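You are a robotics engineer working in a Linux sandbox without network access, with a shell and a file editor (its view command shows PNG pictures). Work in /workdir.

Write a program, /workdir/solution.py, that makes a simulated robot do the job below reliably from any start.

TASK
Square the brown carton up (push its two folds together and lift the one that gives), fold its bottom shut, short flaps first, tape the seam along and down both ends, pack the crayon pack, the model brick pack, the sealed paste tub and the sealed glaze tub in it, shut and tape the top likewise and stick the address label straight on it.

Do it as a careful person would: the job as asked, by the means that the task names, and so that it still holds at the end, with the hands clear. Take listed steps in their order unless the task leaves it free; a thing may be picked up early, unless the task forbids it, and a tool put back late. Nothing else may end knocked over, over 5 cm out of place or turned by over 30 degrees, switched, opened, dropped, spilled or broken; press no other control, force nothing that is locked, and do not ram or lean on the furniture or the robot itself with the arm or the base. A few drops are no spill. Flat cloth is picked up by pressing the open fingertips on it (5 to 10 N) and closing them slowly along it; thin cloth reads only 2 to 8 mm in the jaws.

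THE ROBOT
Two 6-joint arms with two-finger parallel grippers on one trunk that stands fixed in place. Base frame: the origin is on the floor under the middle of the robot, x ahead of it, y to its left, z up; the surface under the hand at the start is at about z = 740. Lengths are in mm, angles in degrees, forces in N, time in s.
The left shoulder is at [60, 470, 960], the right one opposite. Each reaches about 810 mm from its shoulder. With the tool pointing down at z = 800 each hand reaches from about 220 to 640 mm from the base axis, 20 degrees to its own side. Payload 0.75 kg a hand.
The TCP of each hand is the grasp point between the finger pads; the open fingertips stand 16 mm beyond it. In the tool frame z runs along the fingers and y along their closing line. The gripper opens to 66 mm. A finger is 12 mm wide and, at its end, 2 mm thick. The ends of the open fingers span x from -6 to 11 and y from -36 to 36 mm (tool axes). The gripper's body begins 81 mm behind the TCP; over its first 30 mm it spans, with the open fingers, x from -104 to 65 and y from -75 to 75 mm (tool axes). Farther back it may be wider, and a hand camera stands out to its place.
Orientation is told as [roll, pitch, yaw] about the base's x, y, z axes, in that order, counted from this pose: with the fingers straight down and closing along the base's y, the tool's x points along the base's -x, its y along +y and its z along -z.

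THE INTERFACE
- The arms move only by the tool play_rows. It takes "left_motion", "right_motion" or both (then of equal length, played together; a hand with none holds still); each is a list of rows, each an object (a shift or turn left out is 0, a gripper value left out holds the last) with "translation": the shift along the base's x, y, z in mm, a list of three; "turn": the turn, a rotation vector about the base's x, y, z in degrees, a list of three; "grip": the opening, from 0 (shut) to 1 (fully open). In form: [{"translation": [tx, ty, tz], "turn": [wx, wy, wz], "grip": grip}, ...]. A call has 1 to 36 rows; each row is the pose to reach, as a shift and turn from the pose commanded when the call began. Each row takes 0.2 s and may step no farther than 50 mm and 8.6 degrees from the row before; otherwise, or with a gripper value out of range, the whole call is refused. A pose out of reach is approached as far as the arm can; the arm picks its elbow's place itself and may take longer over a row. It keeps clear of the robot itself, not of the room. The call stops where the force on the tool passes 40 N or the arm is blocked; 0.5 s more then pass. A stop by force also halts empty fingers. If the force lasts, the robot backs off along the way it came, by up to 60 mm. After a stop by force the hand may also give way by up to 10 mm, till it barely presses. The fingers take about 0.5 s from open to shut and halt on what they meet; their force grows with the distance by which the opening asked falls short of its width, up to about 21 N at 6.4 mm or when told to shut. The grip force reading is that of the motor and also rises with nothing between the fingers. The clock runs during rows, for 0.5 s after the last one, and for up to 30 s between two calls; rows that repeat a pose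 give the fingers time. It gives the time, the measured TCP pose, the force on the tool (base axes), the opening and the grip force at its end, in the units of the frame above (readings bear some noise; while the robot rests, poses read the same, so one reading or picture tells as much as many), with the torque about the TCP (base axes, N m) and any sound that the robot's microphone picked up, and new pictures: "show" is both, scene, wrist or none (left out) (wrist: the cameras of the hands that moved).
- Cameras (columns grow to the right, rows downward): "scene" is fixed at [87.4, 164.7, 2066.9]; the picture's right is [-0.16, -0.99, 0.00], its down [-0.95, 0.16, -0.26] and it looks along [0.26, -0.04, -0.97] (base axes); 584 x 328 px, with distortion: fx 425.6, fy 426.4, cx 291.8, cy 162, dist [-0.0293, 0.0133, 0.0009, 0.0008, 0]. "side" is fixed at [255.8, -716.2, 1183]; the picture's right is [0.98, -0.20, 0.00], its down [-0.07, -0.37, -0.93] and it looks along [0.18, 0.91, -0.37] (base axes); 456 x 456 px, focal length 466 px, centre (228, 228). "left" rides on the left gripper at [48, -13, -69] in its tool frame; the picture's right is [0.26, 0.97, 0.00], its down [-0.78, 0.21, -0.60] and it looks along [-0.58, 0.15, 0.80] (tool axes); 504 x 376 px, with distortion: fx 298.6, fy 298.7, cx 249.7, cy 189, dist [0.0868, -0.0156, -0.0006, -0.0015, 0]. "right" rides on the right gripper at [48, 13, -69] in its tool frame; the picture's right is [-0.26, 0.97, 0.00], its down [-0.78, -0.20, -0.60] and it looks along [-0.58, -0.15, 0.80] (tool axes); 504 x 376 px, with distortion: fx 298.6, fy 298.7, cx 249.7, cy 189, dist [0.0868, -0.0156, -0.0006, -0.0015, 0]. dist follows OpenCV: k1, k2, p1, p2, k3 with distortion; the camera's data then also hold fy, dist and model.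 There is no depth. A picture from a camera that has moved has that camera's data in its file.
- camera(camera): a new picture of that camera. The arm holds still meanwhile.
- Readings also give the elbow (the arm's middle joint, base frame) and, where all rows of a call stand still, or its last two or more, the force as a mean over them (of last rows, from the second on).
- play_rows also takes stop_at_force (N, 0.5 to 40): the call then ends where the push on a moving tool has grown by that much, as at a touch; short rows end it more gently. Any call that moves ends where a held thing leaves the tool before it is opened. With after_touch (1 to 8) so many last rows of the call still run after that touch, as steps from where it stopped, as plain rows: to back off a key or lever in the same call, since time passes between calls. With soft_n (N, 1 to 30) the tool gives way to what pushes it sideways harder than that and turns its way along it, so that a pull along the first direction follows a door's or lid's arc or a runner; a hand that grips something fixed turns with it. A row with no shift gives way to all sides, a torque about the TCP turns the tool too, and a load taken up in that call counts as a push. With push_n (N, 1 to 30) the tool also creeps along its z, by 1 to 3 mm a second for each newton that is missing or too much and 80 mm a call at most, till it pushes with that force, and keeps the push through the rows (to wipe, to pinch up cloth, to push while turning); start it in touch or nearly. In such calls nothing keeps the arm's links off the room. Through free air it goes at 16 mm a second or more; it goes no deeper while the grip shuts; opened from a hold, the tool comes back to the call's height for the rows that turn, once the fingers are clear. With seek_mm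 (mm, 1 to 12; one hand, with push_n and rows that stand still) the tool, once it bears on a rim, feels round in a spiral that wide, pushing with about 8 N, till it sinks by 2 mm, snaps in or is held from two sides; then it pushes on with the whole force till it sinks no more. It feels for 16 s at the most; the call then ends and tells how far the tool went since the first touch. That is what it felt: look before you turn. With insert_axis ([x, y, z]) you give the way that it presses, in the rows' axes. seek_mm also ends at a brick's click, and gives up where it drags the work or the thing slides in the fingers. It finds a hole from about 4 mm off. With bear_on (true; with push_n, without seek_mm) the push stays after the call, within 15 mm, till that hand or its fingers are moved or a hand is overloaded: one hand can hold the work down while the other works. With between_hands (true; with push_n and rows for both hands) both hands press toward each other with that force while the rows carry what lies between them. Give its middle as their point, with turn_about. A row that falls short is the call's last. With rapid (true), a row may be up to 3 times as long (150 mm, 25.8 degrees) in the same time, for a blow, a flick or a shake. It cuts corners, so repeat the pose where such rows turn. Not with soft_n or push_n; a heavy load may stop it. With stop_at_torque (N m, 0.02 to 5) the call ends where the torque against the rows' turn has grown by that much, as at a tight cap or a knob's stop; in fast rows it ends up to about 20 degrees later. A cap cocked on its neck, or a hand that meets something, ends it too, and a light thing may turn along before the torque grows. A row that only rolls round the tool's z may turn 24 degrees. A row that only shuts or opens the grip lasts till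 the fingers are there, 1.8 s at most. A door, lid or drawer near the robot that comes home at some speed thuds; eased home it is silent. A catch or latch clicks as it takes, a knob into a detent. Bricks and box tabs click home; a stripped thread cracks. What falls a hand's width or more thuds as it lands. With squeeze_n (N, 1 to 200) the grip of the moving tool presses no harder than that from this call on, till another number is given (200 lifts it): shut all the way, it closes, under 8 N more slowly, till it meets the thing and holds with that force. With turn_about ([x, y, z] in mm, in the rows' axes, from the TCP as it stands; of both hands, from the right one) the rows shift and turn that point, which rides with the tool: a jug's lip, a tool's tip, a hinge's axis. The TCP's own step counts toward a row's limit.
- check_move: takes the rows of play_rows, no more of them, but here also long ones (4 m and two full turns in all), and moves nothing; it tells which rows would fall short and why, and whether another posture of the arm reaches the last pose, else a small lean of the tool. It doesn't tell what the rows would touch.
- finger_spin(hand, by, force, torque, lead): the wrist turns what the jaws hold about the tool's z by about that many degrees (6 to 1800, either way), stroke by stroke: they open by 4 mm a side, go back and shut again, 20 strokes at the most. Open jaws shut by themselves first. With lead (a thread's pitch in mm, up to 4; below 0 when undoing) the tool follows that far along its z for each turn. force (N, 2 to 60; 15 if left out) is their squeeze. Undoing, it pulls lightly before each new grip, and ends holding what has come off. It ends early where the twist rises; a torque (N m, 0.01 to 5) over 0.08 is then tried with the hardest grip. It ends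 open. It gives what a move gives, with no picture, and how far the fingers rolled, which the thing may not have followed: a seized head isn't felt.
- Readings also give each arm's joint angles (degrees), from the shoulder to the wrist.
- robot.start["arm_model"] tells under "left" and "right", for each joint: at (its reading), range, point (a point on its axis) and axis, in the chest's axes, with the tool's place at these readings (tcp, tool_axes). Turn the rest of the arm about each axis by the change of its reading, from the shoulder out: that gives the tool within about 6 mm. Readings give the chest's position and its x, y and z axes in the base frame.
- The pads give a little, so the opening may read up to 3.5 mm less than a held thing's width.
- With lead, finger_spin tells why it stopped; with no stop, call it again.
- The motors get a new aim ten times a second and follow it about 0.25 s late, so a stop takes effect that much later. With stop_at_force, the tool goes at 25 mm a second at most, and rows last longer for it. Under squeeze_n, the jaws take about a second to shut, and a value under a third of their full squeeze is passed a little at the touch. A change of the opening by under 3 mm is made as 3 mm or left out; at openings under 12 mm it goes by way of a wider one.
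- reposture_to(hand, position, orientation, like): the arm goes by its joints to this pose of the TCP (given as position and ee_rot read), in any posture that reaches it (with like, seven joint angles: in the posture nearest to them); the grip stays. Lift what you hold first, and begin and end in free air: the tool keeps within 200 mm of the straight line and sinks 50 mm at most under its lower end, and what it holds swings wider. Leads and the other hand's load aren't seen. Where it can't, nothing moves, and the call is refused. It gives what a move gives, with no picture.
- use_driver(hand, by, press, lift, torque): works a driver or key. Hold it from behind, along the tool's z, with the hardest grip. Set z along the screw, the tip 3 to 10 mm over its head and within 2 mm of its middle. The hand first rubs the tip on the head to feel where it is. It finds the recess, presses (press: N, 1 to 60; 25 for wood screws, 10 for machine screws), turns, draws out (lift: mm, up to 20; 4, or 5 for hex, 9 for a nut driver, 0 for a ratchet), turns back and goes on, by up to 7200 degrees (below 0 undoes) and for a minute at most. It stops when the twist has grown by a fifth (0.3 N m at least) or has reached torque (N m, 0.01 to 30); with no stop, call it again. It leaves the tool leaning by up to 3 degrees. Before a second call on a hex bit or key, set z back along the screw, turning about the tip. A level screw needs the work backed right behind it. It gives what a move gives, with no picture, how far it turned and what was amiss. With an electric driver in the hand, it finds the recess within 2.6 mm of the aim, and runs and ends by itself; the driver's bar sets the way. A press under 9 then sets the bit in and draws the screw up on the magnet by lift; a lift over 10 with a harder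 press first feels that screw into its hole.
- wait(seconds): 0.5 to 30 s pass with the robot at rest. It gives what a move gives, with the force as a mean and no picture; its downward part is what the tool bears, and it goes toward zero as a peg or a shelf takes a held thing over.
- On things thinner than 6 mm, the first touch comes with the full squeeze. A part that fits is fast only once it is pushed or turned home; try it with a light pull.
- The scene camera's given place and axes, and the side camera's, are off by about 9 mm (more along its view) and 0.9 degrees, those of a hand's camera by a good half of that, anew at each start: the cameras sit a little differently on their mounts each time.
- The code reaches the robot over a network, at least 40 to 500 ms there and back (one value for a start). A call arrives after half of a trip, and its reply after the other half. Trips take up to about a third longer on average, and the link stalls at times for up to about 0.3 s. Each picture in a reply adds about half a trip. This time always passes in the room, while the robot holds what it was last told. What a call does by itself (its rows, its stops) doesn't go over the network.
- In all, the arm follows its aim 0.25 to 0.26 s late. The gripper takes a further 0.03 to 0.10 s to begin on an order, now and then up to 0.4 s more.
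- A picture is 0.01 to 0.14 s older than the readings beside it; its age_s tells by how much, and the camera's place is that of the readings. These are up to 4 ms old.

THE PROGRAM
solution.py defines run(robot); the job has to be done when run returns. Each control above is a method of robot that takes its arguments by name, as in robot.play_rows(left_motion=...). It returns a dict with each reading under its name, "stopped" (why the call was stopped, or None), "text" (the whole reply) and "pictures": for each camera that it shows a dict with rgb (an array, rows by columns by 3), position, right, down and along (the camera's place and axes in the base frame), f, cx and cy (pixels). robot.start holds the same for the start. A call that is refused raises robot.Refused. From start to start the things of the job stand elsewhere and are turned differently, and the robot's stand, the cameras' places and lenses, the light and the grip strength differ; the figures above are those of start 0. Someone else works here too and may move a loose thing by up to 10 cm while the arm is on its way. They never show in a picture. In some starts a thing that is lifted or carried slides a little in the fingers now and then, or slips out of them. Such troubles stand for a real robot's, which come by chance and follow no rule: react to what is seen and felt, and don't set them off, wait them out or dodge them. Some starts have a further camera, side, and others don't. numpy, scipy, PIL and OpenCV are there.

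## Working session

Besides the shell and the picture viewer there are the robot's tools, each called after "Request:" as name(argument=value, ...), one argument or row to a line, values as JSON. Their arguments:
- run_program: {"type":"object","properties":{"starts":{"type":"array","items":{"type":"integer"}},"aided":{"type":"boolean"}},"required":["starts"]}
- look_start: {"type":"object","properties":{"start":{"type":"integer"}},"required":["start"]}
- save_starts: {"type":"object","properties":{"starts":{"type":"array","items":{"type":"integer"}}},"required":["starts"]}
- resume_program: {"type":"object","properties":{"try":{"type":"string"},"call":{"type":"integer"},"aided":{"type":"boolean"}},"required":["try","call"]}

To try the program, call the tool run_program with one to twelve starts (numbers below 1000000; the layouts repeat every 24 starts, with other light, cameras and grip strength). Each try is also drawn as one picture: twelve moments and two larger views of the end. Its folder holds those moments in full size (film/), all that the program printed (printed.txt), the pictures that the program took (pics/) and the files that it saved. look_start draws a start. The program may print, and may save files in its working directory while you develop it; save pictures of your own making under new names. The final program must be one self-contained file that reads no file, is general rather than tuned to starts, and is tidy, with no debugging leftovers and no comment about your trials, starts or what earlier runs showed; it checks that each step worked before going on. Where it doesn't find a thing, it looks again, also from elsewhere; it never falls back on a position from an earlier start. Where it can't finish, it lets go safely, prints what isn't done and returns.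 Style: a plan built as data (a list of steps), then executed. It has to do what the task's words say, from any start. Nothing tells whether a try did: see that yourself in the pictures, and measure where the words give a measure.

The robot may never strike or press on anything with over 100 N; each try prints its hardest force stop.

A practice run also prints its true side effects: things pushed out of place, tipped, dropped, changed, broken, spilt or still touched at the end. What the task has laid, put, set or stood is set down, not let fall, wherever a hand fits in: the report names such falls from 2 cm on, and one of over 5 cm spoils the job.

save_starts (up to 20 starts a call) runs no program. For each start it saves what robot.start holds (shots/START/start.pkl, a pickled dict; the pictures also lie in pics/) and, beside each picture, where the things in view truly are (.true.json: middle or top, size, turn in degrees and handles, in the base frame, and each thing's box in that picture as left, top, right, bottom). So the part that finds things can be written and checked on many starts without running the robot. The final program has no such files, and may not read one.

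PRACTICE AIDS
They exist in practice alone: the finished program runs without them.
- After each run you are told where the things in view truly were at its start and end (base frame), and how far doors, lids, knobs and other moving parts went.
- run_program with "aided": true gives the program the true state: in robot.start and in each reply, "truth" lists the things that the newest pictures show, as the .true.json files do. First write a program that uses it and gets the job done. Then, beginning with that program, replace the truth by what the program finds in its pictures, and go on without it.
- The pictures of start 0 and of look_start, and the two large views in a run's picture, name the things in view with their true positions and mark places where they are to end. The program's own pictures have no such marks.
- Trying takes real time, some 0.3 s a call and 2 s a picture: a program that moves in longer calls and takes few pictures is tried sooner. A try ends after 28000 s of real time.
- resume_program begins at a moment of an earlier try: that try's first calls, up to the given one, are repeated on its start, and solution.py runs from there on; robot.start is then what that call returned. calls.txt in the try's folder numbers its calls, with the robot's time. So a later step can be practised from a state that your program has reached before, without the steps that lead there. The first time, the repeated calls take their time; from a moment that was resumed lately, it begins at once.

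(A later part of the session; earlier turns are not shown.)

View /workdir/m.png

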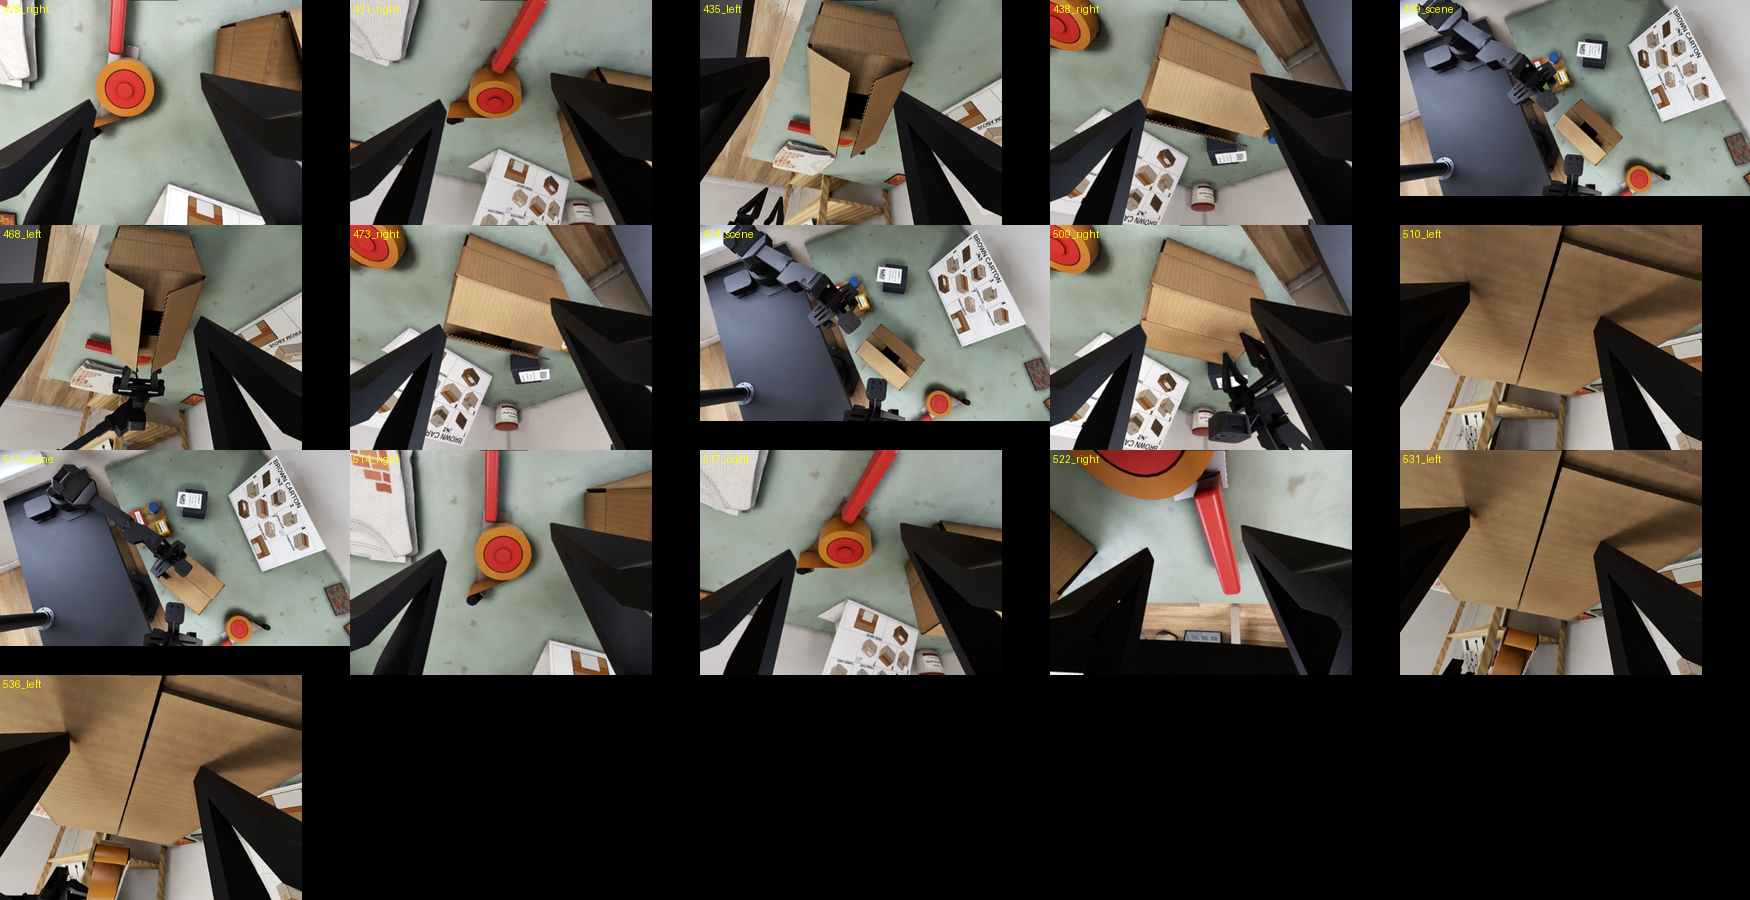

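Request:
run_program(
  starts=[1023,1024,1025,1026,1027,1028,1029,1030,1031,1032,1033,1034],
)

```text
start 1023: the program ran to its end; ended at 2685 s after 1085 calls; force stops 0; side effects: none; picture: runs/133_start1023/film.png
truly, at the start (base frame, mm): brown carton middle [473.0, -29.0, 742.0], turned -91.0 degrees; crayon pack middle [387.0, 280.0, 758.0], turned -99.0 degrees; brown carton inside top [429.0, -29.0, 818.0], turned -91.0 degrees; model brick pack middle [462.0, 177.0, 765.0], turned -99.0 degrees; sealed paste tub middle [479.0, 285.0, 768.0], turned -99.0 degrees; sealed glaze tub middle [370.0, 173.0, 767.0], turned -99.0 degrees; address label middle [614.0, 288.0, 815.0], turned -93.0 degrees; order parts board middle [425.0, 233.0, 744.0], turned -99.0 degrees; brown carton left bottom flap middle [389.0, 7.0, 748.0], turned to 0.0 degrees (shut 90.0, open 0.0); brown carton front bottom flap middle [384.0, -28.0, 742.0], turned to 0.0 degrees (shut 90.0, open 0.0); brown carton back bottom flap middle [383.0, -178.0, 751.0], turned to 0.0 degrees (shut 90.0, open 0.0); brown carton left wall middle [473.0, 6.0, 748.0], turned to 2.0 degrees (shut 90.0, open 0.0); brown carton right bottom flap middle [386.0, -213.0, 744.0], turned to -0.0 degrees (shut 90.0, open 0.0); brown carton back wall middle [472.0, -179.0, 751.0], turned to 178.0 degrees (shut 90.0, open 0.0); label feeder middle [640.0, 286.0, 777.0], turned -93.0 degrees; brown carton right wall middle [471.0, -214.0, 744.0], turned to 2.0 degrees (shut 90.0, open 0.0)
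truly, at the end (base frame, mm): brown carton middle [485.0, -89.0, 792.0], turned -67.0 degrees; crayon pack middle [388.0, -73.0, 757.0], turned 112.0 degrees; brown carton inside top [415.0, -119.0, 748.0], turned -67.0 degrees; model brick pack middle [454.0, -126.0, 763.0], turned 25.0 degrees; sealed paste tub middle [384.0, -157.0, 766.0], turned 117.0 degrees; sealed glaze tub middle [448.0, -78.0, 765.0], turned 87.0 degrees; address label middle [380.0, -137.0, 845.0], turned -158.0 degrees; brown carton right top flap middle [443.0, -190.0, 837.0], turned to 92.7 degrees (shut 90.0, open 0.0); brown carton back top flap middle [381.0, -139.0, 843.0], turned to 89.9 degrees (shut 90.0, open 0.0); brown carton right wall middle [459.0, -224.0, 792.0], turned to 87.7 degrees (shut 90.0, open 0.0); brown carton back wall middle [346.0, -154.0, 792.0], turned to 92.3 degrees (shut 90.0, open 0.0); red tape gun middle [521.0, -399.0, 769.0], turned 8.0 degrees; order parts board middle [425.0, 233.0, 744.0], turned -99.0 degrees; brown carton right bottom flap middle [443.0, -190.0, 745.0], turned to 89.7 degrees (shut 90.0, open 0.0); brown carton front top flap middle [450.0, -104.0, 843.0], turned to 90.2 degrees (shut 90.0, open 0.0); brown carton back bottom flap middle [381.0, -139.0, 742.0], turned to 90.0 degrees (shut 90.0, open 0.0)
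truly, parts that move: brown carton left bottom flap turns from 90 (shut) to 0 (open) degrees: 0 at the start, 0 to 163.8 on the way, 89.7 at the end; brown carton front bottom flap turns from 90 (shut) to 0 (open) degrees: 0 at the start, -7.4 to 90.6 on the way, 90 at the end; brown carton back bottom flap turns from 90 (shut) to 0 (open) degrees: 0 at the start, -3.1 to 90.4 on the way, 90 at the end; brown carton left wall turns from 90 (shut) to 0 (open) degrees: 2 at the start, 2 to 135 on the way, 87.7 at the end; brown carton right bottom flap turns from 90 (shut) to 0 (open) degrees: -0 at the start, -0 to 155.4 on the way, 89.7 at the end; brown carton back wall turns from 90 (shut) to 0 (open) degrees: 178 at the start, 45 to 178 on the way, 92.3 at the end; brown carton right wall turns from 90 (shut) to 0 (open) degrees: 2 at the start, 2 to 135 on the way, 87.7 at the end; brown carton left top flap turns from 90 (shut) to 0 (open) degrees: 0 at the start, 0 to 154.3 on the way, 91.6 at the end
The carton is packed, taped and labelled.

start 1024: the program ran to its end; ended at 2229 s after 1128 calls; force stops 0; side effects: none; picture: runs/133_start1024/film.png
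truly, at the start (base frame, mm): brown carton middle [389.0, 39.0, 742.0], turned -68.0 degrees; crayon pack middle [297.0, 344.0, 758.0], turned -87.0 degrees; brown carton inside top [347.0, 23.0, 818.0], turned -68.0 degrees; model brick pack middle [391.0, 258.0, 765.0], turned -87.0 degrees; sealed paste tub middle [386.0, 368.0, 768.0], turned -87.0 degrees; sealed glaze tub middle [302.0, 236.0, 767.0], turned -87.0 degrees; address label middle [517.0, 331.0, 815.0], turned -108.0 degrees; order parts board middle [344.0, 306.0, 744.0], turned -87.0 degrees; brown carton left bottom flap middle [297.0, 41.0, 748.0], turned to 0.0 degrees (shut 90.0, open 0.0); brown carton front bottom flap middle [306.0, 7.0, 742.0], turned to 0.0 degrees (shut 90.0, open 0.0); brown carton left wall middle [376.0, 72.0, 748.0], turned to 2.0 degrees (shut 90.0, open 0.0); brown carton back bottom flap middle [361.0, -133.0, 751.0], turned to 0.0 degrees (shut 90.0, open 0.0); brown carton back wall middle [444.0, -100.0, 751.0], turned to 178.0 degrees (shut 90.0, open 0.0); brown carton left top flap middle [455.0, 103.0, 748.0], turned to 0.0 degrees (shut 90.0, open 0.0); brown carton front top flap middle [471.0, 72.0, 742.0], turned to 0.0 degrees (shut 90.0, open 0.0); brown carton right bottom flap middle [378.0, -164.0, 744.0], turned to -0.0 degrees (shut 90.0, open 0.0)
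truly, at the end (base frame, mm): brown carton middle [490.0, -78.0, 792.0], turned -67.0 degrees; crayon pack middle [394.0, -58.0, 757.0], turned 113.0 degrees; brown carton inside top [419.0, -107.0, 748.0], turned -67.0 degrees; model brick pack middle [458.0, -115.0, 763.0], turned 25.0 degrees; sealed paste tub middle [390.0, -147.0, 766.0], turned 130.0 degrees; sealed glaze tub middle [450.0, -68.0, 765.0], turned -37.0 degrees; address label middle [389.0, -125.0, 845.0], turned -157.0 degrees; order parts board middle [344.0, 306.0, 744.0], turned -87.0 degrees; red tape gun middle [424.0, -314.0, 769.0], turned 13.0 degrees; folded t-shirt middle [420.0, -613.0, 771.0], turned -89.0 degrees; brown carton right top flap middle [447.0, -178.0, 839.0], turned to 90.4 degrees (shut 90.0, open 0.0); folded t-shirt middle [428.0, -608.0, 750.0], turned -91.0 degrees; brown carton right wall middle [463.0, -213.0, 792.0], turned to 87.7 degrees (shut 90.0, open 0.0); brown carton back top flap middle [386.0, -128.0, 843.0], turned to 90.0 degrees (shut 90.0, open 0.0); brown carton back wall middle [350.0, -142.0, 792.0], turned to 92.3 degrees (shut 90.0, open 0.0); label feeder middle [542.0, 323.0, 777.0], turned -108.0 degrees
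truly, parts that move: brown carton left bottom flap turns from 90 (shut) to 0 (open) degrees: 0 at the start, 0 to 152.5 on the way, 89.7 at the end; brown carton front bottom flap turns from 90 (shut) to 0 (open) degrees: 0 at the start, -0.2 to 90.4 on the way, 90 at the end; brown carton left wall turns from 90 (shut) to 0 (open) degrees: 2 at the start, 2 to 135 on the way, 87.7 at the end; brown carton back bottom flap turns from 90 (shut) to 0 (open) degrees: 0 at the start, -2.9 to 90.4 on the way, 90 at the end; brown carton back wall turns from 90 (shut) to 0 (open) degrees: 178 at the start, 45 to 178 on the way, 92.3 at the end; brown carton left top flap turns from 90 (shut) to 0 (open) degrees: 0 at the start, 0 to 150.8 on the way, 89.9 at the end; brown carton front top flap turns from 90 (shut) to 0 (open) degrees: 0 at the start, -115.4 to 90.4 on the way, 90.2 at the end; brown carton right bottom flap turns from 90 (shut) to 0 (open) degrees: -0 at the start, -0 to 153.9 on the way, 89.7 at the end
The carton is packed, taped and labelled.

start 1025: the program ran to its end; ended at 2160 s after 1105 calls; force stops 0; side effects: none; picture: runs/133_start1025/film.png
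truly, at the start (base frame, mm): crayon pack middle [441.0, 266.0, 758.0], turned 89.0 degrees; brown carton inside top [350.0, -10.0, 818.0], turned -90.0 degrees; model brick pack middle [353.0, 358.0, 765.0], turned 89.0 degrees; sealed paste tub middle [351.0, 248.0, 768.0], turned 89.0 degrees; sealed glaze tub middle [443.0, 374.0, 767.0], turned 89.0 degrees; address label middle [529.0, 245.0, 815.0], turned -90.0 degrees; order parts board middle [397.0, 307.0, 744.0], turned 89.0 degrees; label feeder middle [555.0, 245.0, 777.0], turned -90.0 degrees; brown carton left bottom flap middle [310.0, 25.0, 748.0], turned to 0.0 degrees (shut 90.0, open 0.0); brown carton front bottom flap middle [306.0, -10.0, 742.0], turned to 0.0 degrees (shut 90.0, open 0.0); brown carton left wall middle [395.0, 25.0, 748.0], turned to 2.0 degrees (shut 90.0, open 0.0); brown carton back bottom flap middle [306.0, -160.0, 751.0], turned to 0.0 degrees (shut 90.0, open 0.0); brown carton back wall middle [395.0, -160.0, 751.0], turned to 178.0 degrees (shut 90.0, open 0.0); brown carton right bottom flap middle [310.0, -195.0, 744.0], turned to -0.0 degrees (shut 90.0, open 0.0); brown carton left top flap middle [480.0, 25.0, 748.0], turned to 0.0 degrees (shut 90.0, open 0.0); brown carton right wall middle [395.0, -195.0, 744.0], turned to 2.0 degrees (shut 90.0, open 0.0)
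truly, at the end (base frame, mm): brown carton middle [484.0, -101.0, 792.0], turned -69.0 degrees; crayon pack middle [390.0, -82.0, 757.0], turned -69.0 degrees; brown carton inside top [412.0, -129.0, 748.0], turned -69.0 degrees; model brick pack middle [451.0, -141.0, 763.0], turned 23.0 degrees; sealed paste tub middle [381.0, -168.0, 766.0], turned -55.0 degrees; sealed glaze tub middle [447.0, -89.0, 765.0], turned 141.0 degrees; address label middle [381.0, -146.0, 845.0], turned -159.0 degrees; red tape gun middle [426.0, -406.0, 769.0], turned -14.0 degrees; order parts board middle [397.0, 307.0, 744.0], turned 89.0 degrees; brown carton right top flap middle [439.0, -201.0, 837.0], turned to 93.2 degrees (shut 90.0, open 0.0); brown carton back top flap middle [379.0, -149.0, 843.0], turned to 90.0 degrees (shut 90.0, open 0.0); brown carton right wall middle [454.0, -236.0, 792.0], turned to 87.7 degrees (shut 90.0, open 0.0); brown carton back wall middle [343.0, -163.0, 792.0], turned to 92.3 degrees (shut 90.0, open 0.0); folded t-shirt middle [420.0, -663.0, 771.0], turned -89.0 degrees; folded t-shirt middle [428.0, -658.0, 750.0], turned -91.0 degrees; brown carton right bottom flap middle [439.0, -201.0, 745.0], turned to 89.7 degrees (shut 90.0, open 0.0)
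truly, parts that move: brown carton left bottom flap turns from 90 (shut) to 0 (open) degrees: 0 at the start, 0 to 157 on the way, 89.7 at the end; brown carton front bottom flap turns from 90 (shut) to 0 (open) degrees: 0 at the start, -0.3 to 90.5 on the way, 90 at the end; brown carton left wall turns from 90 (shut) to 0 (open) degrees: 2 at the start, 2 to 135 on the way, 87.7 at the end; brown carton back bottom flap turns from 90 (shut) to 0 (open) degrees: 0 at the start, -2.4 to 90.5 on the way, 90 at the end; brown carton back wall turns from 90 (shut) to 0 (open) degrees: 178 at the start, 45 to 178 on the way, 92.3 at the end; brown carton right bottom flap turns from 90 (shut) to 0 (open) degrees: -0 at the start, -0 to 160.8 on the way, 89.7 at the end; brown carton left top flap turns from 90 (shut) to 0 (open) degrees: 0 at the start, 0 to 155 on the way, 91.5 at the end; brown carton right wall turns from 90 (shut) to 0 (open) degrees: 2 at the start, 2 to 135 on the way, 87.7 at the end
The carton is packed, taped and labelled.

start 1026: the program ran to its end; ended at 2290 s after 1100 calls; force stops 0; side effects: none; picture: runs/133_start1026/film.png
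truly, at the start (base frame, mm): brown carton middle [444.0, -24.0, 742.0], turned -100.0 degrees; crayon pack middle [382.0, 264.0, 758.0], turned 67.0 degrees; brown carton inside top [400.0, -16.0, 818.0], turned -100.0 degrees; model brick pack middle [334.0, 382.0, 765.0], turned 67.0 degrees; sealed paste tub middle [291.0, 281.0, 768.0], turned 67.0 degrees; sealed glaze tub middle [424.0, 363.0, 767.0], turned 67.0 degrees; address label middle [529.0, 230.0, 815.0], turned -94.0 degrees; brown carton front bottom flap middle [357.0, -8.0, 742.0], turned to 0.0 degrees (shut 90.0, open 0.0); brown carton left bottom flap middle [367.0, 26.0, 748.0], turned to 0.0 degrees (shut 90.0, open 0.0); order parts board middle [356.0, 318.0, 744.0], turned 67.0 degrees; brown carton back bottom flap middle [330.0, -156.0, 751.0], turned to 0.0 degrees (shut 90.0, open 0.0); brown carton left wall middle [450.0, 11.0, 748.0], turned to 2.0 degrees (shut 90.0, open 0.0); label feeder middle [555.0, 228.0, 777.0], turned -94.0 degrees; brown carton right bottom flap middle [327.0, -191.0, 744.0], turned to -0.0 degrees (shut 90.0, open 0.0); brown carton back wall middle [417.0, -171.0, 751.0], turned to 178.0 degrees (shut 90.0, open 0.0); brown carton right wall middle [411.0, -206.0, 744.0], turned to 2.0 degrees (shut 90.0, open 0.0)
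truly, at the end (base frame, mm): brown carton middle [487.0, -91.0, 792.0], turned -67.0 degrees; crayon pack middle [391.0, -77.0, 757.0], turned -67.0 degrees; brown carton inside top [417.0, -121.0, 748.0], turned -67.0 degrees; model brick pack middle [452.0, -131.0, 763.0], turned 24.0 degrees; sealed paste tub middle [387.0, -160.0, 766.0], turned -75.0 degrees; sealed glaze tub middle [447.0, -82.0, 765.0], turned 116.0 degrees; address label middle [388.0, -137.0, 845.0], turned -157.0 degrees; order parts board middle [356.0, 318.0, 744.0], turned 67.0 degrees; red tape gun middle [452.0, -384.0, 769.0], turned -29.0 degrees; brown carton right top flap middle [445.0, -192.0, 834.0], turned to 98.1 degrees (shut 90.0, open 0.0); brown carton back top flap middle [383.0, -141.0, 843.0], turned to 90.0 degrees (shut 90.0, open 0.0); brown carton right wall middle [461.0, -226.0, 792.0], turned to 87.7 degrees (shut 90.0, open 0.0); brown carton back wall middle [348.0, -156.0, 792.0], turned to 92.3 degrees (shut 90.0, open 0.0); folded t-shirt middle [420.0, -663.0, 771.0], turned -89.0 degrees; folded t-shirt middle [429.0, -658.0, 750.0], turned -91.0 degrees; brown carton right bottom flap middle [445.0, -192.0, 745.0], turned to 89.7 degrees (shut 90.0, open 0.0)
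truly, parts that move: brown carton front bottom flap turns from 90 (shut) to 0 (open) degrees: 0 at the start, -0.3 to 90.4 on the way, 90 at the end; brown carton left bottom flap turns from 90 (shut) to 0 (open) degrees: 0 at the start, 0 to 156.6 on the way, 89.7 at the end; brown carton back bottom flap turns from 90 (shut) to 0 (open) degrees: 0 at the start, -2.3 to 90.4 on the way, 90 at the end; brown carton left wall turns from 90 (shut) to 0 (open) degrees: 2 at the start, 2 to 135 on the way, 87.7 at the end; brown carton right bottom flap turns from 90 (shut) to 0 (open) degrees: -0 at the start, -0 to 155.5 on the way, 89.7 at the end; brown carton back wall turns from 90 (shut) to 0 (open) degrees: 178 at the start, 45 to 178 on the way, 92.3 at the end; brown carton right wall turns from 90 (shut) to 0 (open) degrees: 2 at the start, 2 to 135 on the way, 87.7 at the end; brown carton left top flap turns from 90 (shut) to 0 (open) degrees: 0 at the start, 0 to 153.8 on the way, 92.3 at the end
pack: the glaze tub is no longer where it was
The carton is packed, taped and labelled.

start 1027: the program ran to its end; ended at 2112 s after 1064 calls; force stops 0; side effects: none; picture: runs/133_start1027/film.png
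truly, at the start (base frame, mm): brown carton middle [476.0, -50.0, 742.0], turned -89.0 degrees; crayon pack middle [398.0, 283.0, 758.0], turned -84.0 degrees; brown carton inside top [431.0, -51.0, 818.0], turned -89.0 degrees; model brick pack middle [497.0, 203.0, 765.0], turned -84.0 degrees; sealed paste tub middle [485.0, 312.0, 768.0], turned -84.0 degrees; sealed glaze tub middle [409.0, 176.0, 767.0], turned -84.0 degrees; address label middle [626.0, 292.0, 815.0], turned -98.0 degrees; brown carton left bottom flap middle [390.0, -17.0, 748.0], turned to 0.0 degrees (shut 90.0, open 0.0); brown carton front bottom flap middle [387.0, -52.0, 742.0], turned to 0.0 degrees (shut 90.0, open 0.0); order parts board middle [447.0, 248.0, 744.0], turned -84.0 degrees; brown carton left wall middle [475.0, -15.0, 748.0], turned to 2.0 degrees (shut 90.0, open 0.0); brown carton back bottom flap middle [390.0, -202.0, 751.0], turned to 0.0 degrees (shut 90.0, open 0.0); brown carton right bottom flap middle [394.0, -237.0, 744.0], turned to -0.0 degrees (shut 90.0, open 0.0); brown carton back wall middle [479.0, -200.0, 751.0], turned to 178.0 degrees (shut 90.0, open 0.0); brown carton left top flap middle [560.0, -13.0, 748.0], turned to 0.0 degrees (shut 90.0, open 0.0); brown carton right wall middle [479.0, -235.0, 744.0], turned to 2.0 degrees (shut 90.0, open 0.0)
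truly, at the end (base frame, mm): brown carton middle [484.0, -91.0, 792.0], turned -67.0 degrees; crayon pack middle [389.0, -75.0, 757.0], turned 112.0 degrees; brown carton inside top [413.0, -120.0, 748.0], turned -67.0 degrees; model brick pack middle [452.0, -130.0, 763.0], turned 25.0 degrees; sealed paste tub middle [384.0, -161.0, 766.0], turned 151.0 degrees; sealed glaze tub middle [448.0, -80.0, 765.0], turned 103.0 degrees; address label middle [383.0, -137.0, 845.0], turned -158.0 degrees; brown carton right top flap middle [441.0, -192.0, 834.0], turned to 98.2 degrees (shut 90.0, open 0.0); red tape gun middle [488.0, -398.0, 769.0], turned -20.0 degrees; brown carton back top flap middle [380.0, -141.0, 843.0], turned to 90.1 degrees (shut 90.0, open 0.0); brown carton right wall middle [457.0, -226.0, 792.0], turned to 87.5 degrees (shut 90.0, open 0.0); brown carton back wall middle [344.0, -156.0, 792.0], turned to 92.5 degrees (shut 90.0, open 0.0); order parts board middle [447.0, 248.0, 744.0], turned -84.0 degrees; brown carton right bottom flap middle [441.0, -192.0, 745.0], turned to 89.7 degrees (shut 90.0, open 0.0); brown carton front top flap middle [448.0, -105.0, 843.0], turned to 90.3 degrees (shut 90.0, open 0.0); brown carton back bottom flap middle [380.0, -141.0, 742.0], turned to 90.0 degrees (shut 90.0, open 0.0)
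truly, parts that move: brown carton left bottom flap turns from 90 (shut) to 0 (open) degrees: 0 at the start, 0 to 159.6 on the way, 89.7 at the end; brown carton front bottom flap turns from 90 (shut) to 0 (open) degrees: 0 at the start, -8.9 to 90.5 on the way, 90 at the end; brown carton left wall turns from 90 (shut) to 0 (open) degrees: 2 at the start, 2 to 130.1 on the way, 87.5 at the end; brown carton back bottom flap turns from 90 (shut) to 0 (open) degrees: 0 at the start, -2.9 to 90.5 on the way, 90 at the end; brown carton right bottom flap turns from 90 (shut) to 0 (open) degrees: -0 at the start, -0 to 161.2 on the way, 89.7 at the end; brown carton back wall turns from 90 (shut) to 0 (open) degrees: 178 at the start, 49.9 to 178 on the way, 92.5 at the end; brown carton left top flap turns from 90 (shut) to 0 (open) degrees: 0 at the start, -0.3 to 154.5 on the way, 92.6 at the end; brown carton right wall turns from 90 (shut) to 0 (open) degrees: 2 at the start, 2 to 130.1 on the way, 87.5 at the end
The carton is packed, taped and labelled.

start 1028: the program ran to its end; ended at 2233 s after 1094 calls; force stops 0; side effects: none; picture: runs/133_start1028/film.png
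truly, at the start (base frame, mm): brown carton middle [483.0, -43.0, 742.0], turned -112.0 degrees; crayon pack middle [502.0, 292.0, 758.0], turned 168.0 degrees; brown carton inside top [441.0, -27.0, 818.0], turned -112.0 degrees; model brick pack middle [395.0, 223.0, 765.0], turned 168.0 degrees; sealed paste tub middle [503.0, 200.0, 768.0], turned 168.0 degrees; sealed glaze tub middle [396.0, 315.0, 767.0], turned 168.0 degrees; address label middle [629.0, 245.0, 815.0], turned -90.0 degrees; brown carton back bottom flap middle [345.0, -150.0, 751.0], turned to 0.0 degrees (shut 90.0, open 0.0); brown carton right bottom flap middle [335.0, -184.0, 744.0], turned to -0.0 degrees (shut 90.0, open 0.0); brown carton front bottom flap middle [400.0, -10.0, 742.0], turned to 0.0 degrees (shut 90.0, open 0.0); brown carton left bottom flap middle [417.0, 21.0, 748.0], turned to 0.0 degrees (shut 90.0, open 0.0); order parts board middle [454.0, 257.0, 744.0], turned 168.0 degrees; brown carton back wall middle [427.0, -183.0, 751.0], turned to 178.0 degrees (shut 90.0, open 0.0); brown carton right wall middle [414.0, -215.0, 744.0], turned to 2.0 degrees (shut 90.0, open 0.0); brown carton left wall middle [496.0, -11.0, 748.0], turned to 2.0 degrees (shut 90.0, open 0.0); brown carton back top flap middle [510.0, -216.0, 751.0], turned to 0.0 degrees (shut 90.0, open 0.0)
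truly, at the end (base frame, mm): brown carton middle [484.0, -94.0, 792.0], turned -67.0 degrees; crayon pack middle [387.0, -78.0, 757.0], turned 113.0 degrees; brown carton inside top [413.0, -124.0, 748.0], turned -67.0 degrees; model brick pack middle [452.0, -134.0, 763.0], turned -155.0 degrees; sealed paste tub middle [383.0, -163.0, 766.0], turned -170.0 degrees; sealed glaze tub middle [446.0, -84.0, 765.0], turned -140.0 degrees; address label middle [387.0, -139.0, 845.0], turned -156.0 degrees; brown carton right top flap middle [441.0, -195.0, 836.0], turned to 94.6 degrees (shut 90.0, open 0.0); brown carton back top flap middle [379.0, -144.0, 843.0], turned to 90.0 degrees (shut 90.0, open 0.0); brown carton right wall middle [457.0, -230.0, 792.0], turned to 87.7 degrees (shut 90.0, open 0.0); brown carton back wall middle [344.0, -159.0, 792.0], turned to 92.3 degrees (shut 90.0, open 0.0); red tape gun middle [517.0, -391.0, 769.0], turned -20.0 degrees; order parts board middle [454.0, 257.0, 744.0], turned 168.0 degrees; brown carton right bottom flap middle [441.0, -195.0, 745.0], turned to 89.7 degrees (shut 90.0, open 0.0); brown carton front top flap middle [448.0, -109.0, 843.0], turned to 90.3 degrees (shut 90.0, open 0.0); folded t-shirt middle [520.0, -663.0, 771.0], turned -89.0 degrees
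truly, parts that move: brown carton back bottom flap turns from 90 (shut) to 0 (open) degrees: 0 at the start, -2.4 to 90.4 on the way, 90 at the end; brown carton right bottom flap turns from 90 (shut) to 0 (open) degrees: -0 at the start, -0 to 158 on the way, 89.7 at the end; brown carton front bottom flap turns from 90 (shut) to 0 (open) degrees: 0 at the start, -8.2 to 90.4 on the way, 90 at the end; brown carton left bottom flap turns from 90 (shut) to 0 (open) degrees: 0 at the start, 0 to 156.7 on the way, 89.7 at the end; brown carton back wall turns from 90 (shut) to 0 (open) degrees: 178 at the start, 45 to 178 on the way, 92.3 at the end; brown carton right wall turns from 90 (shut) to 0 (open) degrees: 2 at the start, 2 to 135 on the way, 87.7 at the end; brown carton left wall turns from 90 (shut) to 0 (open) degrees: 2 at the start, 2 to 135 on the way, 87.7 at the end; brown carton back top flap turns from 90 (shut) to 0 (open) degrees: 0 at the start, -116.1 to 90.5 on the way, 90 at the end
The carton is packed, taped and labelled.

start 1029: the program ran to its end; ended at 2910 s after 1224 calls; force stops 0; side effects: none; picture: runs/133_start1029/film.png
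truly, at the start (base frame, mm): brown carton middle [467.0, -45.0, 742.0], turned -103.0 degrees; crayon pack middle [422.0, 294.0, 758.0], turned -87.0 degrees; brown carton inside top [423.0, -35.0, 818.0], turned -103.0 degrees; model brick pack middle [517.0, 210.0, 765.0], turned -87.0 degrees; sealed paste tub middle [510.0, 319.0, 768.0], turned -87.0 degrees; sealed glaze tub middle [428.0, 186.0, 767.0], turned -87.0 degrees; address label middle [632.0, 270.0, 815.0], turned -108.0 degrees; order parts board middle [469.0, 257.0, 744.0], turned -87.0 degrees; brown carton left bottom flap middle [392.0, 8.0, 748.0], turned to 0.0 degrees (shut 90.0, open 0.0); brown carton front bottom flap middle [380.0, -25.0, 742.0], turned to 0.0 degrees (shut 90.0, open 0.0); brown carton back bottom flap middle [346.0, -171.0, 751.0], turned to 0.0 degrees (shut 90.0, open 0.0); brown carton left wall middle [475.0, -11.0, 748.0], turned to 2.0 degrees (shut 90.0, open 0.0); brown carton right bottom flap middle [342.0, -206.0, 744.0], turned to -0.0 degrees (shut 90.0, open 0.0); label feeder middle [656.0, 262.0, 777.0], turned -108.0 degrees; brown carton back wall middle [432.0, -191.0, 751.0], turned to 178.0 degrees (shut 90.0, open 0.0); brown carton left top flap middle [558.0, -31.0, 748.0], turned to 0.0 degrees (shut 90.0, open 0.0)
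truly, at the end (base frame, mm): brown carton middle [486.0, -90.0, 792.0], turned -67.0 degrees; crayon pack middle [390.0, -74.0, 757.0], turned 113.0 degrees; brown carton inside top [416.0, -120.0, 748.0], turned -67.0 degrees; model brick pack middle [457.0, -129.0, 763.0], turned -155.0 degrees; sealed paste tub middle [385.0, -159.0, 766.0], turned 146.0 degrees; sealed glaze tub middle [449.0, -80.0, 765.0], turned 99.0 degrees; address label middle [385.0, -138.0, 845.0], turned -157.0 degrees; brown carton right top flap middle [444.0, -191.0, 836.0], turned to 94.9 degrees (shut 90.0, open 0.0); brown carton back top flap middle [382.0, -140.0, 843.0], turned to 90.0 degrees (shut 90.0, open 0.0); brown carton right wall middle [460.0, -226.0, 792.0], turned to 87.6 degrees (shut 90.0, open 0.0); brown carton back wall middle [347.0, -155.0, 792.0], turned to 92.4 degrees (shut 90.0, open 0.0); order parts board middle [469.0, 257.0, 744.0], turned -87.0 degrees; red tape gun middle [549.0, -377.0, 769.0], turned -18.0 degrees; brown carton right bottom flap middle [444.0, -191.0, 745.0], turned to 89.7 degrees (shut 90.0, open 0.0); brown carton front top flap middle [451.0, -105.0, 843.0], turned to 90.2 degrees (shut 90.0, open 0.0); folded t-shirt middle [520.0, -663.0, 771.0], turned -89.0 degrees
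truly, parts that move: brown carton left bottom flap turns from 90 (shut) to 0 (open) degrees: 0 at the start, 0 to 154.7 on the way, 89.7 at the end; brown carton front bottom flap turns from 90 (shut) to 0 (open) degrees: 0 at the start, -0.4 to 90.4 on the way, 90 at the end; brown carton back bottom flap turns from 90 (shut) to 0 (open) degrees: 0 at the start, -2.8 to 90.5 on the way, 90 at the end; brown carton left wall turns from 90 (shut) to 0 (open) degrees: 2 at the start, 2 to 135 on the way, 87.6 at the end; brown carton right bottom flap turns from 90 (shut) to 0 (open) degrees: -0 at the start, -0.1 to 161.1 on the way, 89.7 at the end; brown carton back wall turns from 90 (shut) to 0 (open) degrees: 178 at the start, 45 to 178 on the way, 92.4 at the end; brown carton left top flap turns from 90 (shut) to 0 (open) degrees: 0 at the start, 0 to 152.6 on the way, 91.1 at the end; brown carton right wall turns from 90 (shut) to 0 (open) degrees: 2 at the start, 2 to 135 on the way, 87.6 at the end
fetch_gun: stopped in row 12 (right hand): the held thing left the tool; the commanded pose is now the measured one
pack: stopped in row 5 (left hand): the held thing left the tool; the commanded pose is now the measured one
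The carton is packed, taped and labelled.

start 1030: the program ran to its end; ended at 2229 s after 1100 calls; force stops 0; side effects: none; picture: runs/133_start1030/film.png
truly, at the start (base frame, mm): crayon pack middle [305.0, 290.0, 758.0], turned -90.0 degrees; brown carton inside top [350.0, -10.0, 818.0], turned -90.0 degrees; model brick pack middle [395.0, 200.0, 765.0], turned -90.0 degrees; sealed paste tub middle [395.0, 310.0, 768.0], turned -90.0 degrees; sealed glaze tub middle [305.0, 182.0, 767.0], turned -90.0 degrees; address label middle [529.0, 245.0, 815.0], turned -90.0 degrees; brown carton back bottom flap middle [306.0, -160.0, 751.0], turned to 0.0 degrees (shut 90.0, open 0.0); brown carton back wall middle [395.0, -160.0, 751.0], turned to 178.0 degrees (shut 90.0, open 0.0); brown carton front bottom flap middle [306.0, -10.0, 742.0], turned to 0.0 degrees (shut 90.0, open 0.0); brown carton left bottom flap middle [310.0, 25.0, 748.0], turned to 0.0 degrees (shut 90.0, open 0.0); brown carton left wall middle [395.0, 25.0, 748.0], turned to 2.0 degrees (shut 90.0, open 0.0); brown carton right bottom flap middle [310.0, -195.0, 744.0], turned to -0.0 degrees (shut 90.0, open 0.0); brown carton right wall middle [395.0, -195.0, 744.0], turned to 2.0 degrees (shut 90.0, open 0.0); label feeder middle [555.0, 245.0, 777.0], turned -90.0 degrees; brown carton back top flap middle [484.0, -160.0, 751.0], turned to 0.0 degrees (shut 90.0, open 0.0); brown carton front top flap middle [484.0, -10.0, 742.0], turned to 0.0 degrees (shut 90.0, open 0.0)
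truly, at the end (base frame, mm): brown carton middle [483.0, -84.0, 792.0], turned -68.0 degrees; crayon pack middle [388.0, -69.0, 757.0], turned 112.0 degrees; brown carton inside top [412.0, -113.0, 748.0], turned -68.0 degrees; model brick pack middle [451.0, -123.0, 763.0], turned 25.0 degrees; sealed paste tub middle [381.0, -152.0, 766.0], turned 125.0 degrees; sealed glaze tub middle [447.0, -72.0, 765.0], turned 96.0 degrees; address label middle [380.0, -133.0, 845.0], turned -158.0 degrees; red tape gun middle [419.0, -399.0, 769.0], turned 0.0 degrees; brown carton right top flap middle [440.0, -185.0, 839.0], turned to 90.9 degrees (shut 90.0, open 0.0); order parts board middle [350.0, 250.0, 744.0], turned -90.0 degrees; brown carton back top flap middle [379.0, -133.0, 843.0], turned to 90.0 degrees (shut 90.0, open 0.0); brown carton right wall middle [456.0, -219.0, 792.0], turned to 87.7 degrees (shut 90.0, open 0.0); brown carton back wall middle [343.0, -148.0, 792.0], turned to 92.3 degrees (shut 90.0, open 0.0); folded t-shirt middle [420.0, -663.0, 771.0], turned -89.0 degrees; folded t-shirt middle [428.0, -658.0, 750.0], turned -91.0 degrees; brown carton right bottom flap middle [440.0, -185.0, 745.0], turned to 89.7 degrees (shut 90.0, open 0.0)
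truly, parts that move: brown carton back bottom flap turns from 90 (shut) to 0 (open) degrees: 0 at the start, -3.5 to 90.4 on the way, 90 at the end; brown carton back wall turns from 90 (shut) to 0 (open) degrees: 178 at the start, 45 to 178 on the way, 92.3 at the end; brown carton front bottom flap turns from 90 (shut) to 0 (open) degrees: 0 at the start, -7.4 to 90.4 on the way, 90 at the end; brown carton left bottom flap turns from 90 (shut) to 0 (open) degrees: 0 at the start, 0 to 154.9 on the way, 89.7 at the end; brown carton left wall turns from 90 (shut) to 0 (open) degrees: 2 at the start, 2 to 135 on the way, 87.7 at the end; brown carton right bottom flap turns from 90 (shut) to 0 (open) degrees: -0 at the start, -0 to 155.5 on the way, 89.7 at the end; brown carton right wall turns from 90 (shut) to 0 (open) degrees: 2 at the start, 2 to 135 on the way, 87.7 at the end; brown carton back top flap turns from 90 (shut) to 0 (open) degrees: 0 at the start, -115.7 to 90.4 on the way, 90 at the end
The carton is packed, taped and labelled.

start 1031: the program ran to its end; ended at 2301 s after 1089 calls; force stops 0; side effects: none; picture: runs/133_start1031/film.png
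truly, at the start (base frame, mm): brown carton middle [395.0, -10.0, 742.0], turned -90.0 degrees; crayon pack middle [305.0, 290.0, 758.0], turned -90.0 degrees; brown carton inside top [350.0, -10.0, 818.0], turned -90.0 degrees; model brick pack middle [395.0, 200.0, 765.0], turned -90.0 degrees; sealed paste tub middle [395.0, 310.0, 768.0], turned -90.0 degrees; sealed glaze tub middle [305.0, 182.0, 767.0], turned -90.0 degrees; address label middle [529.0, 245.0, 815.0], turned -90.0 degrees; brown carton front bottom flap middle [306.0, -10.0, 742.0], turned to 0.0 degrees (shut 90.0, open 0.0); brown carton left bottom flap middle [310.0, 25.0, 748.0], turned to 0.0 degrees (shut 90.0, open 0.0); brown carton left wall middle [395.0, 25.0, 748.0], turned to 2.0 degrees (shut 90.0, open 0.0); brown carton back bottom flap middle [306.0, -160.0, 751.0], turned to 0.0 degrees (shut 90.0, open 0.0); brown carton back wall middle [395.0, -160.0, 751.0], turned to 178.0 degrees (shut 90.0, open 0.0); brown carton right bottom flap middle [310.0, -195.0, 744.0], turned to -0.0 degrees (shut 90.0, open 0.0); brown carton right wall middle [395.0, -195.0, 744.0], turned to 2.0 degrees (shut 90.0, open 0.0); brown carton front top flap middle [484.0, -10.0, 742.0], turned to 0.0 degrees (shut 90.0, open 0.0); brown carton left top flap middle [480.0, 25.0, 748.0], turned to 0.0 degrees (shut 90.0, open 0.0)
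truly, at the end (base frame, mm): brown carton middle [489.0, -95.0, 792.0], turned -68.0 degrees; crayon pack middle [392.0, -78.0, 757.0], turned 111.0 degrees; brown carton inside top [418.0, -124.0, 748.0], turned -68.0 degrees; model brick pack middle [456.0, -135.0, 763.0], turned 24.0 degrees; sealed paste tub middle [391.0, -163.0, 766.0], turned 125.0 degrees; sealed glaze tub middle [454.0, -84.0, 765.0], turned 96.0 degrees; address label middle [386.0, -142.0, 845.0], turned -158.0 degrees; red tape gun middle [420.0, -404.0, 769.0], turned -4.0 degrees; brown carton right top flap middle [445.0, -196.0, 837.0], turned to 92.5 degrees (shut 90.0, open 0.0); order parts board middle [350.0, 250.0, 744.0], turned -90.0 degrees; brown carton back top flap middle [384.0, -144.0, 843.0], turned to 90.0 degrees (shut 90.0, open 0.0); brown carton right wall middle [461.0, -231.0, 792.0], turned to 87.7 degrees (shut 90.0, open 0.0); brown carton back wall middle [349.0, -158.0, 792.0], turned to 92.3 degrees (shut 90.0, open 0.0); folded t-shirt middle [420.0, -663.0, 771.0], turned -89.0 degrees; folded t-shirt middle [429.0, -658.0, 750.0], turned -91.0 degrees; brown carton right bottom flap middle [445.0, -196.0, 745.0], turned to 89.7 degrees (shut 90.0, open 0.0)
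truly, parts that move: brown carton front bottom flap turns from 90 (shut) to 0 (open) degrees: 0 at the start, -0.4 to 90.5 on the way, 90 at the end; brown carton left bottom flap turns from 90 (shut) to 0 (open) degrees: 0 at the start, 0 to 158 on the way, 89.7 at the end; brown carton left wall turns from 90 (shut) to 0 (open) degrees: 2 at the start, 2 to 135 on the way, 87.7 at the end; brown carton back bottom flap turns from 90 (shut) to 0 (open) degrees: 0 at the start, -2.9 to 90.4 on the way, 90 at the end; brown carton back wall turns from 90 (shut) to 0 (open) degrees: 178 at the start, 45 to 178 on the way, 92.3 at the end; brown carton right bottom flap turns from 90 (shut) to 0 (open) degrees: -0 at the start, -0 to 156.9 on the way, 89.7 at the end; brown carton right wall turns from 90 (shut) to 0 (open) degrees: 2 at the start, 2 to 135 on the way, 87.7 at the end; brown carton front top flap turns from 90 (shut) to 0 (open) degrees: 0 at the start, -113.7 to 90.4 on the way, 90.2 at the end
The carton is packed, taped and labelled.

start 1032: the program ran to its end; ended at 2449 s after 1135 calls; force stops 0; side effects: none; picture: runs/133_start1032/film.png
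truly, at the start (base frame, mm): brown carton middle [404.0, 14.0, 742.0], turned -119.0 degrees; crayon pack middle [321.0, 333.0, 758.0], turned -97.0 degrees; brown carton inside top [365.0, 36.0, 818.0], turned -119.0 degrees; model brick pack middle [400.0, 233.0, 765.0], turned -97.0 degrees; sealed paste tub middle [412.0, 342.0, 768.0], turned -97.0 degrees; sealed glaze tub middle [308.0, 225.0, 767.0], turned -97.0 degrees; address label middle [533.0, 363.0, 815.0], turned -101.0 degrees; order parts board middle [361.0, 288.0, 744.0], turned -97.0 degrees; brown carton back bottom flap middle [253.0, -73.0, 751.0], turned to 0.0 degrees (shut 90.0, open 0.0); brown carton front bottom flap middle [326.0, 58.0, 742.0], turned to 0.0 degrees (shut 90.0, open 0.0); brown carton left bottom flap middle [347.0, 86.0, 748.0], turned to 0.0 degrees (shut 90.0, open 0.0); brown carton back wall middle [330.0, -117.0, 751.0], turned to 178.0 degrees (shut 90.0, open 0.0); brown carton right bottom flap middle [239.0, -105.0, 744.0], turned to -0.0 degrees (shut 90.0, open 0.0); brown carton left wall middle [421.0, 45.0, 748.0], turned to 2.0 degrees (shut 90.0, open 0.0); brown carton right wall middle [313.0, -147.0, 744.0], turned to 2.0 degrees (shut 90.0, open 0.0); brown carton back top flap middle [408.0, -160.0, 751.0], turned to 0.0 degrees (shut 90.0, open 0.0)
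truly, at the end (base frame, mm): brown carton middle [497.0, -82.0, 792.0], turned -68.0 degrees; crayon pack middle [403.0, -65.0, 757.0], turned 111.0 degrees; brown carton inside top [426.0, -111.0, 748.0], turned -68.0 degrees; model brick pack middle [467.0, -119.0, 763.0], turned 24.0 degrees; sealed paste tub middle [395.0, -148.0, 765.0], turned 122.0 degrees; sealed glaze tub middle [457.0, -72.0, 765.0], turned -49.0 degrees; address label middle [398.0, -127.0, 845.0], turned -158.0 degrees; red tape gun middle [414.0, -328.0, 769.0], turned -5.0 degrees; order parts board middle [361.0, 288.0, 744.0], turned -97.0 degrees; folded t-shirt middle [420.0, -613.0, 771.0], turned -89.0 degrees; brown carton right top flap middle [454.0, -183.0, 839.0], turned to 90.7 degrees (shut 90.0, open 0.0); brown carton back top flap middle [393.0, -131.0, 843.0], turned to 89.9 degrees (shut 90.0, open 0.0); folded t-shirt middle [428.0, -608.0, 750.0], turned -91.0 degrees; brown carton right wall middle [469.0, -218.0, 792.0], turned to 87.7 degrees (shut 90.0, open 0.0); brown carton back wall middle [357.0, -146.0, 792.0], turned to 92.3 degrees (shut 90.0, open 0.0); label feeder middle [558.0, 357.0, 777.0], turned -101.0 degrees
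truly, parts that move: brown carton back bottom flap turns from 90 (shut) to 0 (open) degrees: 0 at the start, -2.9 to 90.4 on the way, 90 at the end; brown carton front bottom flap turns from 90 (shut) to 0 (open) degrees: 0 at the start, -7.8 to 90.4 on the way, 90 at the end; brown carton left bottom flap turns from 90 (shut) to 0 (open) degrees: 0 at the start, 0 to 154.4 on the way, 89.7 at the end; brown carton back wall turns from 90 (shut) to 0 (open) degrees: 178 at the start, 45 to 178 on the way, 92.3 at the end; brown carton right bottom flap turns from 90 (shut) to 0 (open) degrees: -0 at the start, -0 to 154.5 on the way, 89.7 at the end; brown carton left wall turns from 90 (shut) to 0 (open) degrees: 2 at the start, 2 to 135 on the way, 87.7 at the end; brown carton right wall turns from 90 (shut) to 0 (open) degrees: 2 at the start, 2 to 135 on the way, 87.7 at the end; brown carton back top flap turns from 90 (shut) to 0 (open) degrees: 0 at the start, -116.3 to 90.3 on the way, 89.9 at the end
The carton is packed, taped and labelled.

start 1033: the program ran to its end; ended at 2605 s after 1135 calls; force stops 0; side effects: none; picture: runs/133_start1033/film.png
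truly, at the start (base frame, mm): brown carton middle [429.0, -34.0, 742.0], turned -85.0 degrees; crayon pack middle [316.0, 389.0, 758.0], turned -98.0 degrees; brown carton inside top [385.0, -38.0, 818.0], turned -85.0 degrees; model brick pack middle [393.0, 288.0, 765.0], turned -98.0 degrees; sealed paste tub middle [408.0, 397.0, 768.0], turned -98.0 degrees; sealed glaze tub middle [302.0, 282.0, 767.0], turned -98.0 degrees; address label middle [521.0, 242.0, 815.0], turned -82.0 degrees; brown carton left bottom flap middle [342.0, -6.0, 748.0], turned to 0.0 degrees (shut 90.0, open 0.0); brown carton front bottom flap middle [341.0, -42.0, 742.0], turned to 0.0 degrees (shut 90.0, open 0.0); brown carton left wall middle [426.0, 1.0, 748.0], turned to 2.0 degrees (shut 90.0, open 0.0); brown carton left top flap middle [511.0, 8.0, 748.0], turned to 0.0 degrees (shut 90.0, open 0.0); order parts board middle [355.0, 343.0, 744.0], turned -98.0 degrees; brown carton front top flap middle [518.0, -27.0, 742.0], turned to 0.0 degrees (shut 90.0, open 0.0); brown carton back bottom flap middle [353.0, -191.0, 751.0], turned to 0.0 degrees (shut 90.0, open 0.0); brown carton back wall middle [442.0, -184.0, 751.0], turned to 178.0 degrees (shut 90.0, open 0.0); brown carton right bottom flap middle [360.0, -226.0, 744.0], turned to -0.0 degrees (shut 90.0, open 0.0)
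truly, at the end (base frame, mm): brown carton middle [484.0, -90.0, 792.0], turned -68.0 degrees; crayon pack middle [390.0, -72.0, 757.0], turned 111.0 degrees; brown carton inside top [413.0, -120.0, 748.0], turned -68.0 degrees; model brick pack middle [454.0, -130.0, 763.0], turned -155.0 degrees; sealed paste tub middle [382.0, -159.0, 766.0], turned 121.0 degrees; sealed glaze tub middle [448.0, -78.0, 765.0], turned -48.0 degrees; address label middle [380.0, -138.0, 845.0], turned -158.0 degrees; order parts board middle [355.0, 343.0, 744.0], turned -98.0 degrees; red tape gun middle [423.0, -375.0, 769.0], turned 10.0 degrees; brown carton right top flap middle [441.0, -191.0, 838.0], turned to 92.3 degrees (shut 90.0, open 0.0); brown carton back top flap middle [380.0, -140.0, 843.0], turned to 89.8 degrees (shut 90.0, open 0.0); brown carton right wall middle [457.0, -226.0, 792.0], turned to 87.5 degrees (shut 90.0, open 0.0); brown carton back wall middle [345.0, -155.0, 792.0], turned to 92.5 degrees (shut 90.0, open 0.0); folded t-shirt middle [420.0, -663.0, 771.0], turned -89.0 degrees; folded t-shirt middle [428.0, -658.0, 750.0], turned -91.0 degrees; brown carton right bottom flap middle [441.0, -191.0, 745.0], turned to 89.7 degrees (shut 90.0, open 0.0)
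truly, parts that move: brown carton left bottom flap turns from 90 (shut) to 0 (open) degrees: 0 at the start, 0 to 152.9 on the way, 89.7 at the end; brown carton front bottom flap turns from 90 (shut) to 0 (open) degrees: 0 at the start, -0.3 to 90.4 on the way, 90 at the end; brown carton left wall turns from 90 (shut) to 0 (open) degrees: 2 at the start, 2 to 135 on the way, 87.5 at the end; brown carton left top flap turns from 90 (shut) to 0 (open) degrees: 0 at the start, 0 to 155.4 on the way, 92.4 at the end; brown carton front top flap turns from 90 (shut) to 0 (open) degrees: 0 at the start, -114.9 to 90.4 on the way, 90.2 at the end; brown carton back bottom flap turns from 90 (shut) to 0 (open) degrees: 0 at the start, -3.6 to 90.5 on the way, 90 at the end; brown carton back wall turns from 90 (shut) to 0 (open) degrees: 178 at the start, 45 to 178 on the way, 92.5 at the end; brown carton right bottom flap turns from 90 (shut) to 0 (open) degrees: -0 at the start, -0 to 155.4 on the way, 89.7 at the end
The carton is packed, taped and labelled.

start 1034: the program ran to its end; ended at 2111 s after 1052 calls; force stops 0; side effects: none; picture: runs/133_start1034/film.png
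truly, at the start (base frame, mm): brown carton middle [494.0, -51.0, 742.0], turned -80.0 degrees; crayon pack middle [432.0, 306.0, 758.0], turned -98.0 degrees; brown carton inside top [450.0, -59.0, 818.0], turned -80.0 degrees; model brick pack middle [509.0, 204.0, 765.0], turned -98.0 degrees; sealed paste tub middle [524.0, 313.0, 768.0], turned -98.0 degrees; sealed glaze tub middle [417.0, 199.0, 767.0], turned -98.0 degrees; address label middle [633.0, 278.0, 815.0], turned -81.0 degrees; brown carton left bottom flap middle [404.0, -31.0, 748.0], turned to 0.0 degrees (shut 90.0, open 0.0); brown carton front bottom flap middle [406.0, -66.0, 742.0], turned to 0.0 degrees (shut 90.0, open 0.0); brown carton left wall middle [488.0, -17.0, 748.0], turned to 2.0 degrees (shut 90.0, open 0.0); brown carton back bottom flap middle [432.0, -214.0, 751.0], turned to 0.0 degrees (shut 90.0, open 0.0); brown carton right bottom flap middle [441.0, -248.0, 744.0], turned to -0.0 degrees (shut 90.0, open 0.0); brown carton back wall middle [519.0, -199.0, 751.0], turned to 178.0 degrees (shut 90.0, open 0.0); brown carton left top flap middle [571.0, -2.0, 748.0], turned to 0.0 degrees (shut 90.0, open 0.0); brown carton front top flap middle [581.0, -36.0, 742.0], turned to 0.0 degrees (shut 90.0, open 0.0); brown carton right wall middle [525.0, -234.0, 744.0], turned to 2.0 degrees (shut 90.0, open 0.0)
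truly, at the end (base frame, mm): brown carton middle [493.0, -96.0, 792.0], turned -70.0 degrees; crayon pack middle [397.0, -75.0, 757.0], turned 110.0 degrees; brown carton inside top [421.0, -123.0, 748.0], turned -70.0 degrees; model brick pack middle [457.0, -135.0, 763.0], turned 22.0 degrees; sealed paste tub middle [391.0, -161.0, 766.0], turned 118.0 degrees; sealed glaze tub middle [458.0, -82.0, 765.0], turned 112.0 degrees; address label middle [392.0, -139.0, 845.0], turned -159.0 degrees; brown carton right top flap middle [446.0, -195.0, 839.0], turned to 90.0 degrees (shut 90.0, open 0.0); brown carton right wall middle [461.0, -230.0, 792.0], turned to 87.6 degrees (shut 90.0, open 0.0); brown carton back top flap middle [387.0, -142.0, 843.0], turned to 90.0 degrees (shut 90.0, open 0.0); brown carton back wall middle [351.0, -155.0, 792.0], turned to 92.4 degrees (shut 90.0, open 0.0); order parts board middle [471.0, 260.0, 744.0], turned -98.0 degrees; red tape gun middle [544.0, -426.0, 769.0], turned -6.0 degrees; brown carton right bottom flap middle [446.0, -195.0, 745.0], turned to 89.7 degrees (shut 90.0, open 0.0); brown carton front top flap middle [457.0, -109.0, 843.0], turned to 90.2 degrees (shut 90.0, open 0.0); folded t-shirt middle [520.0, -663.0, 771.0], turned -89.0 degrees
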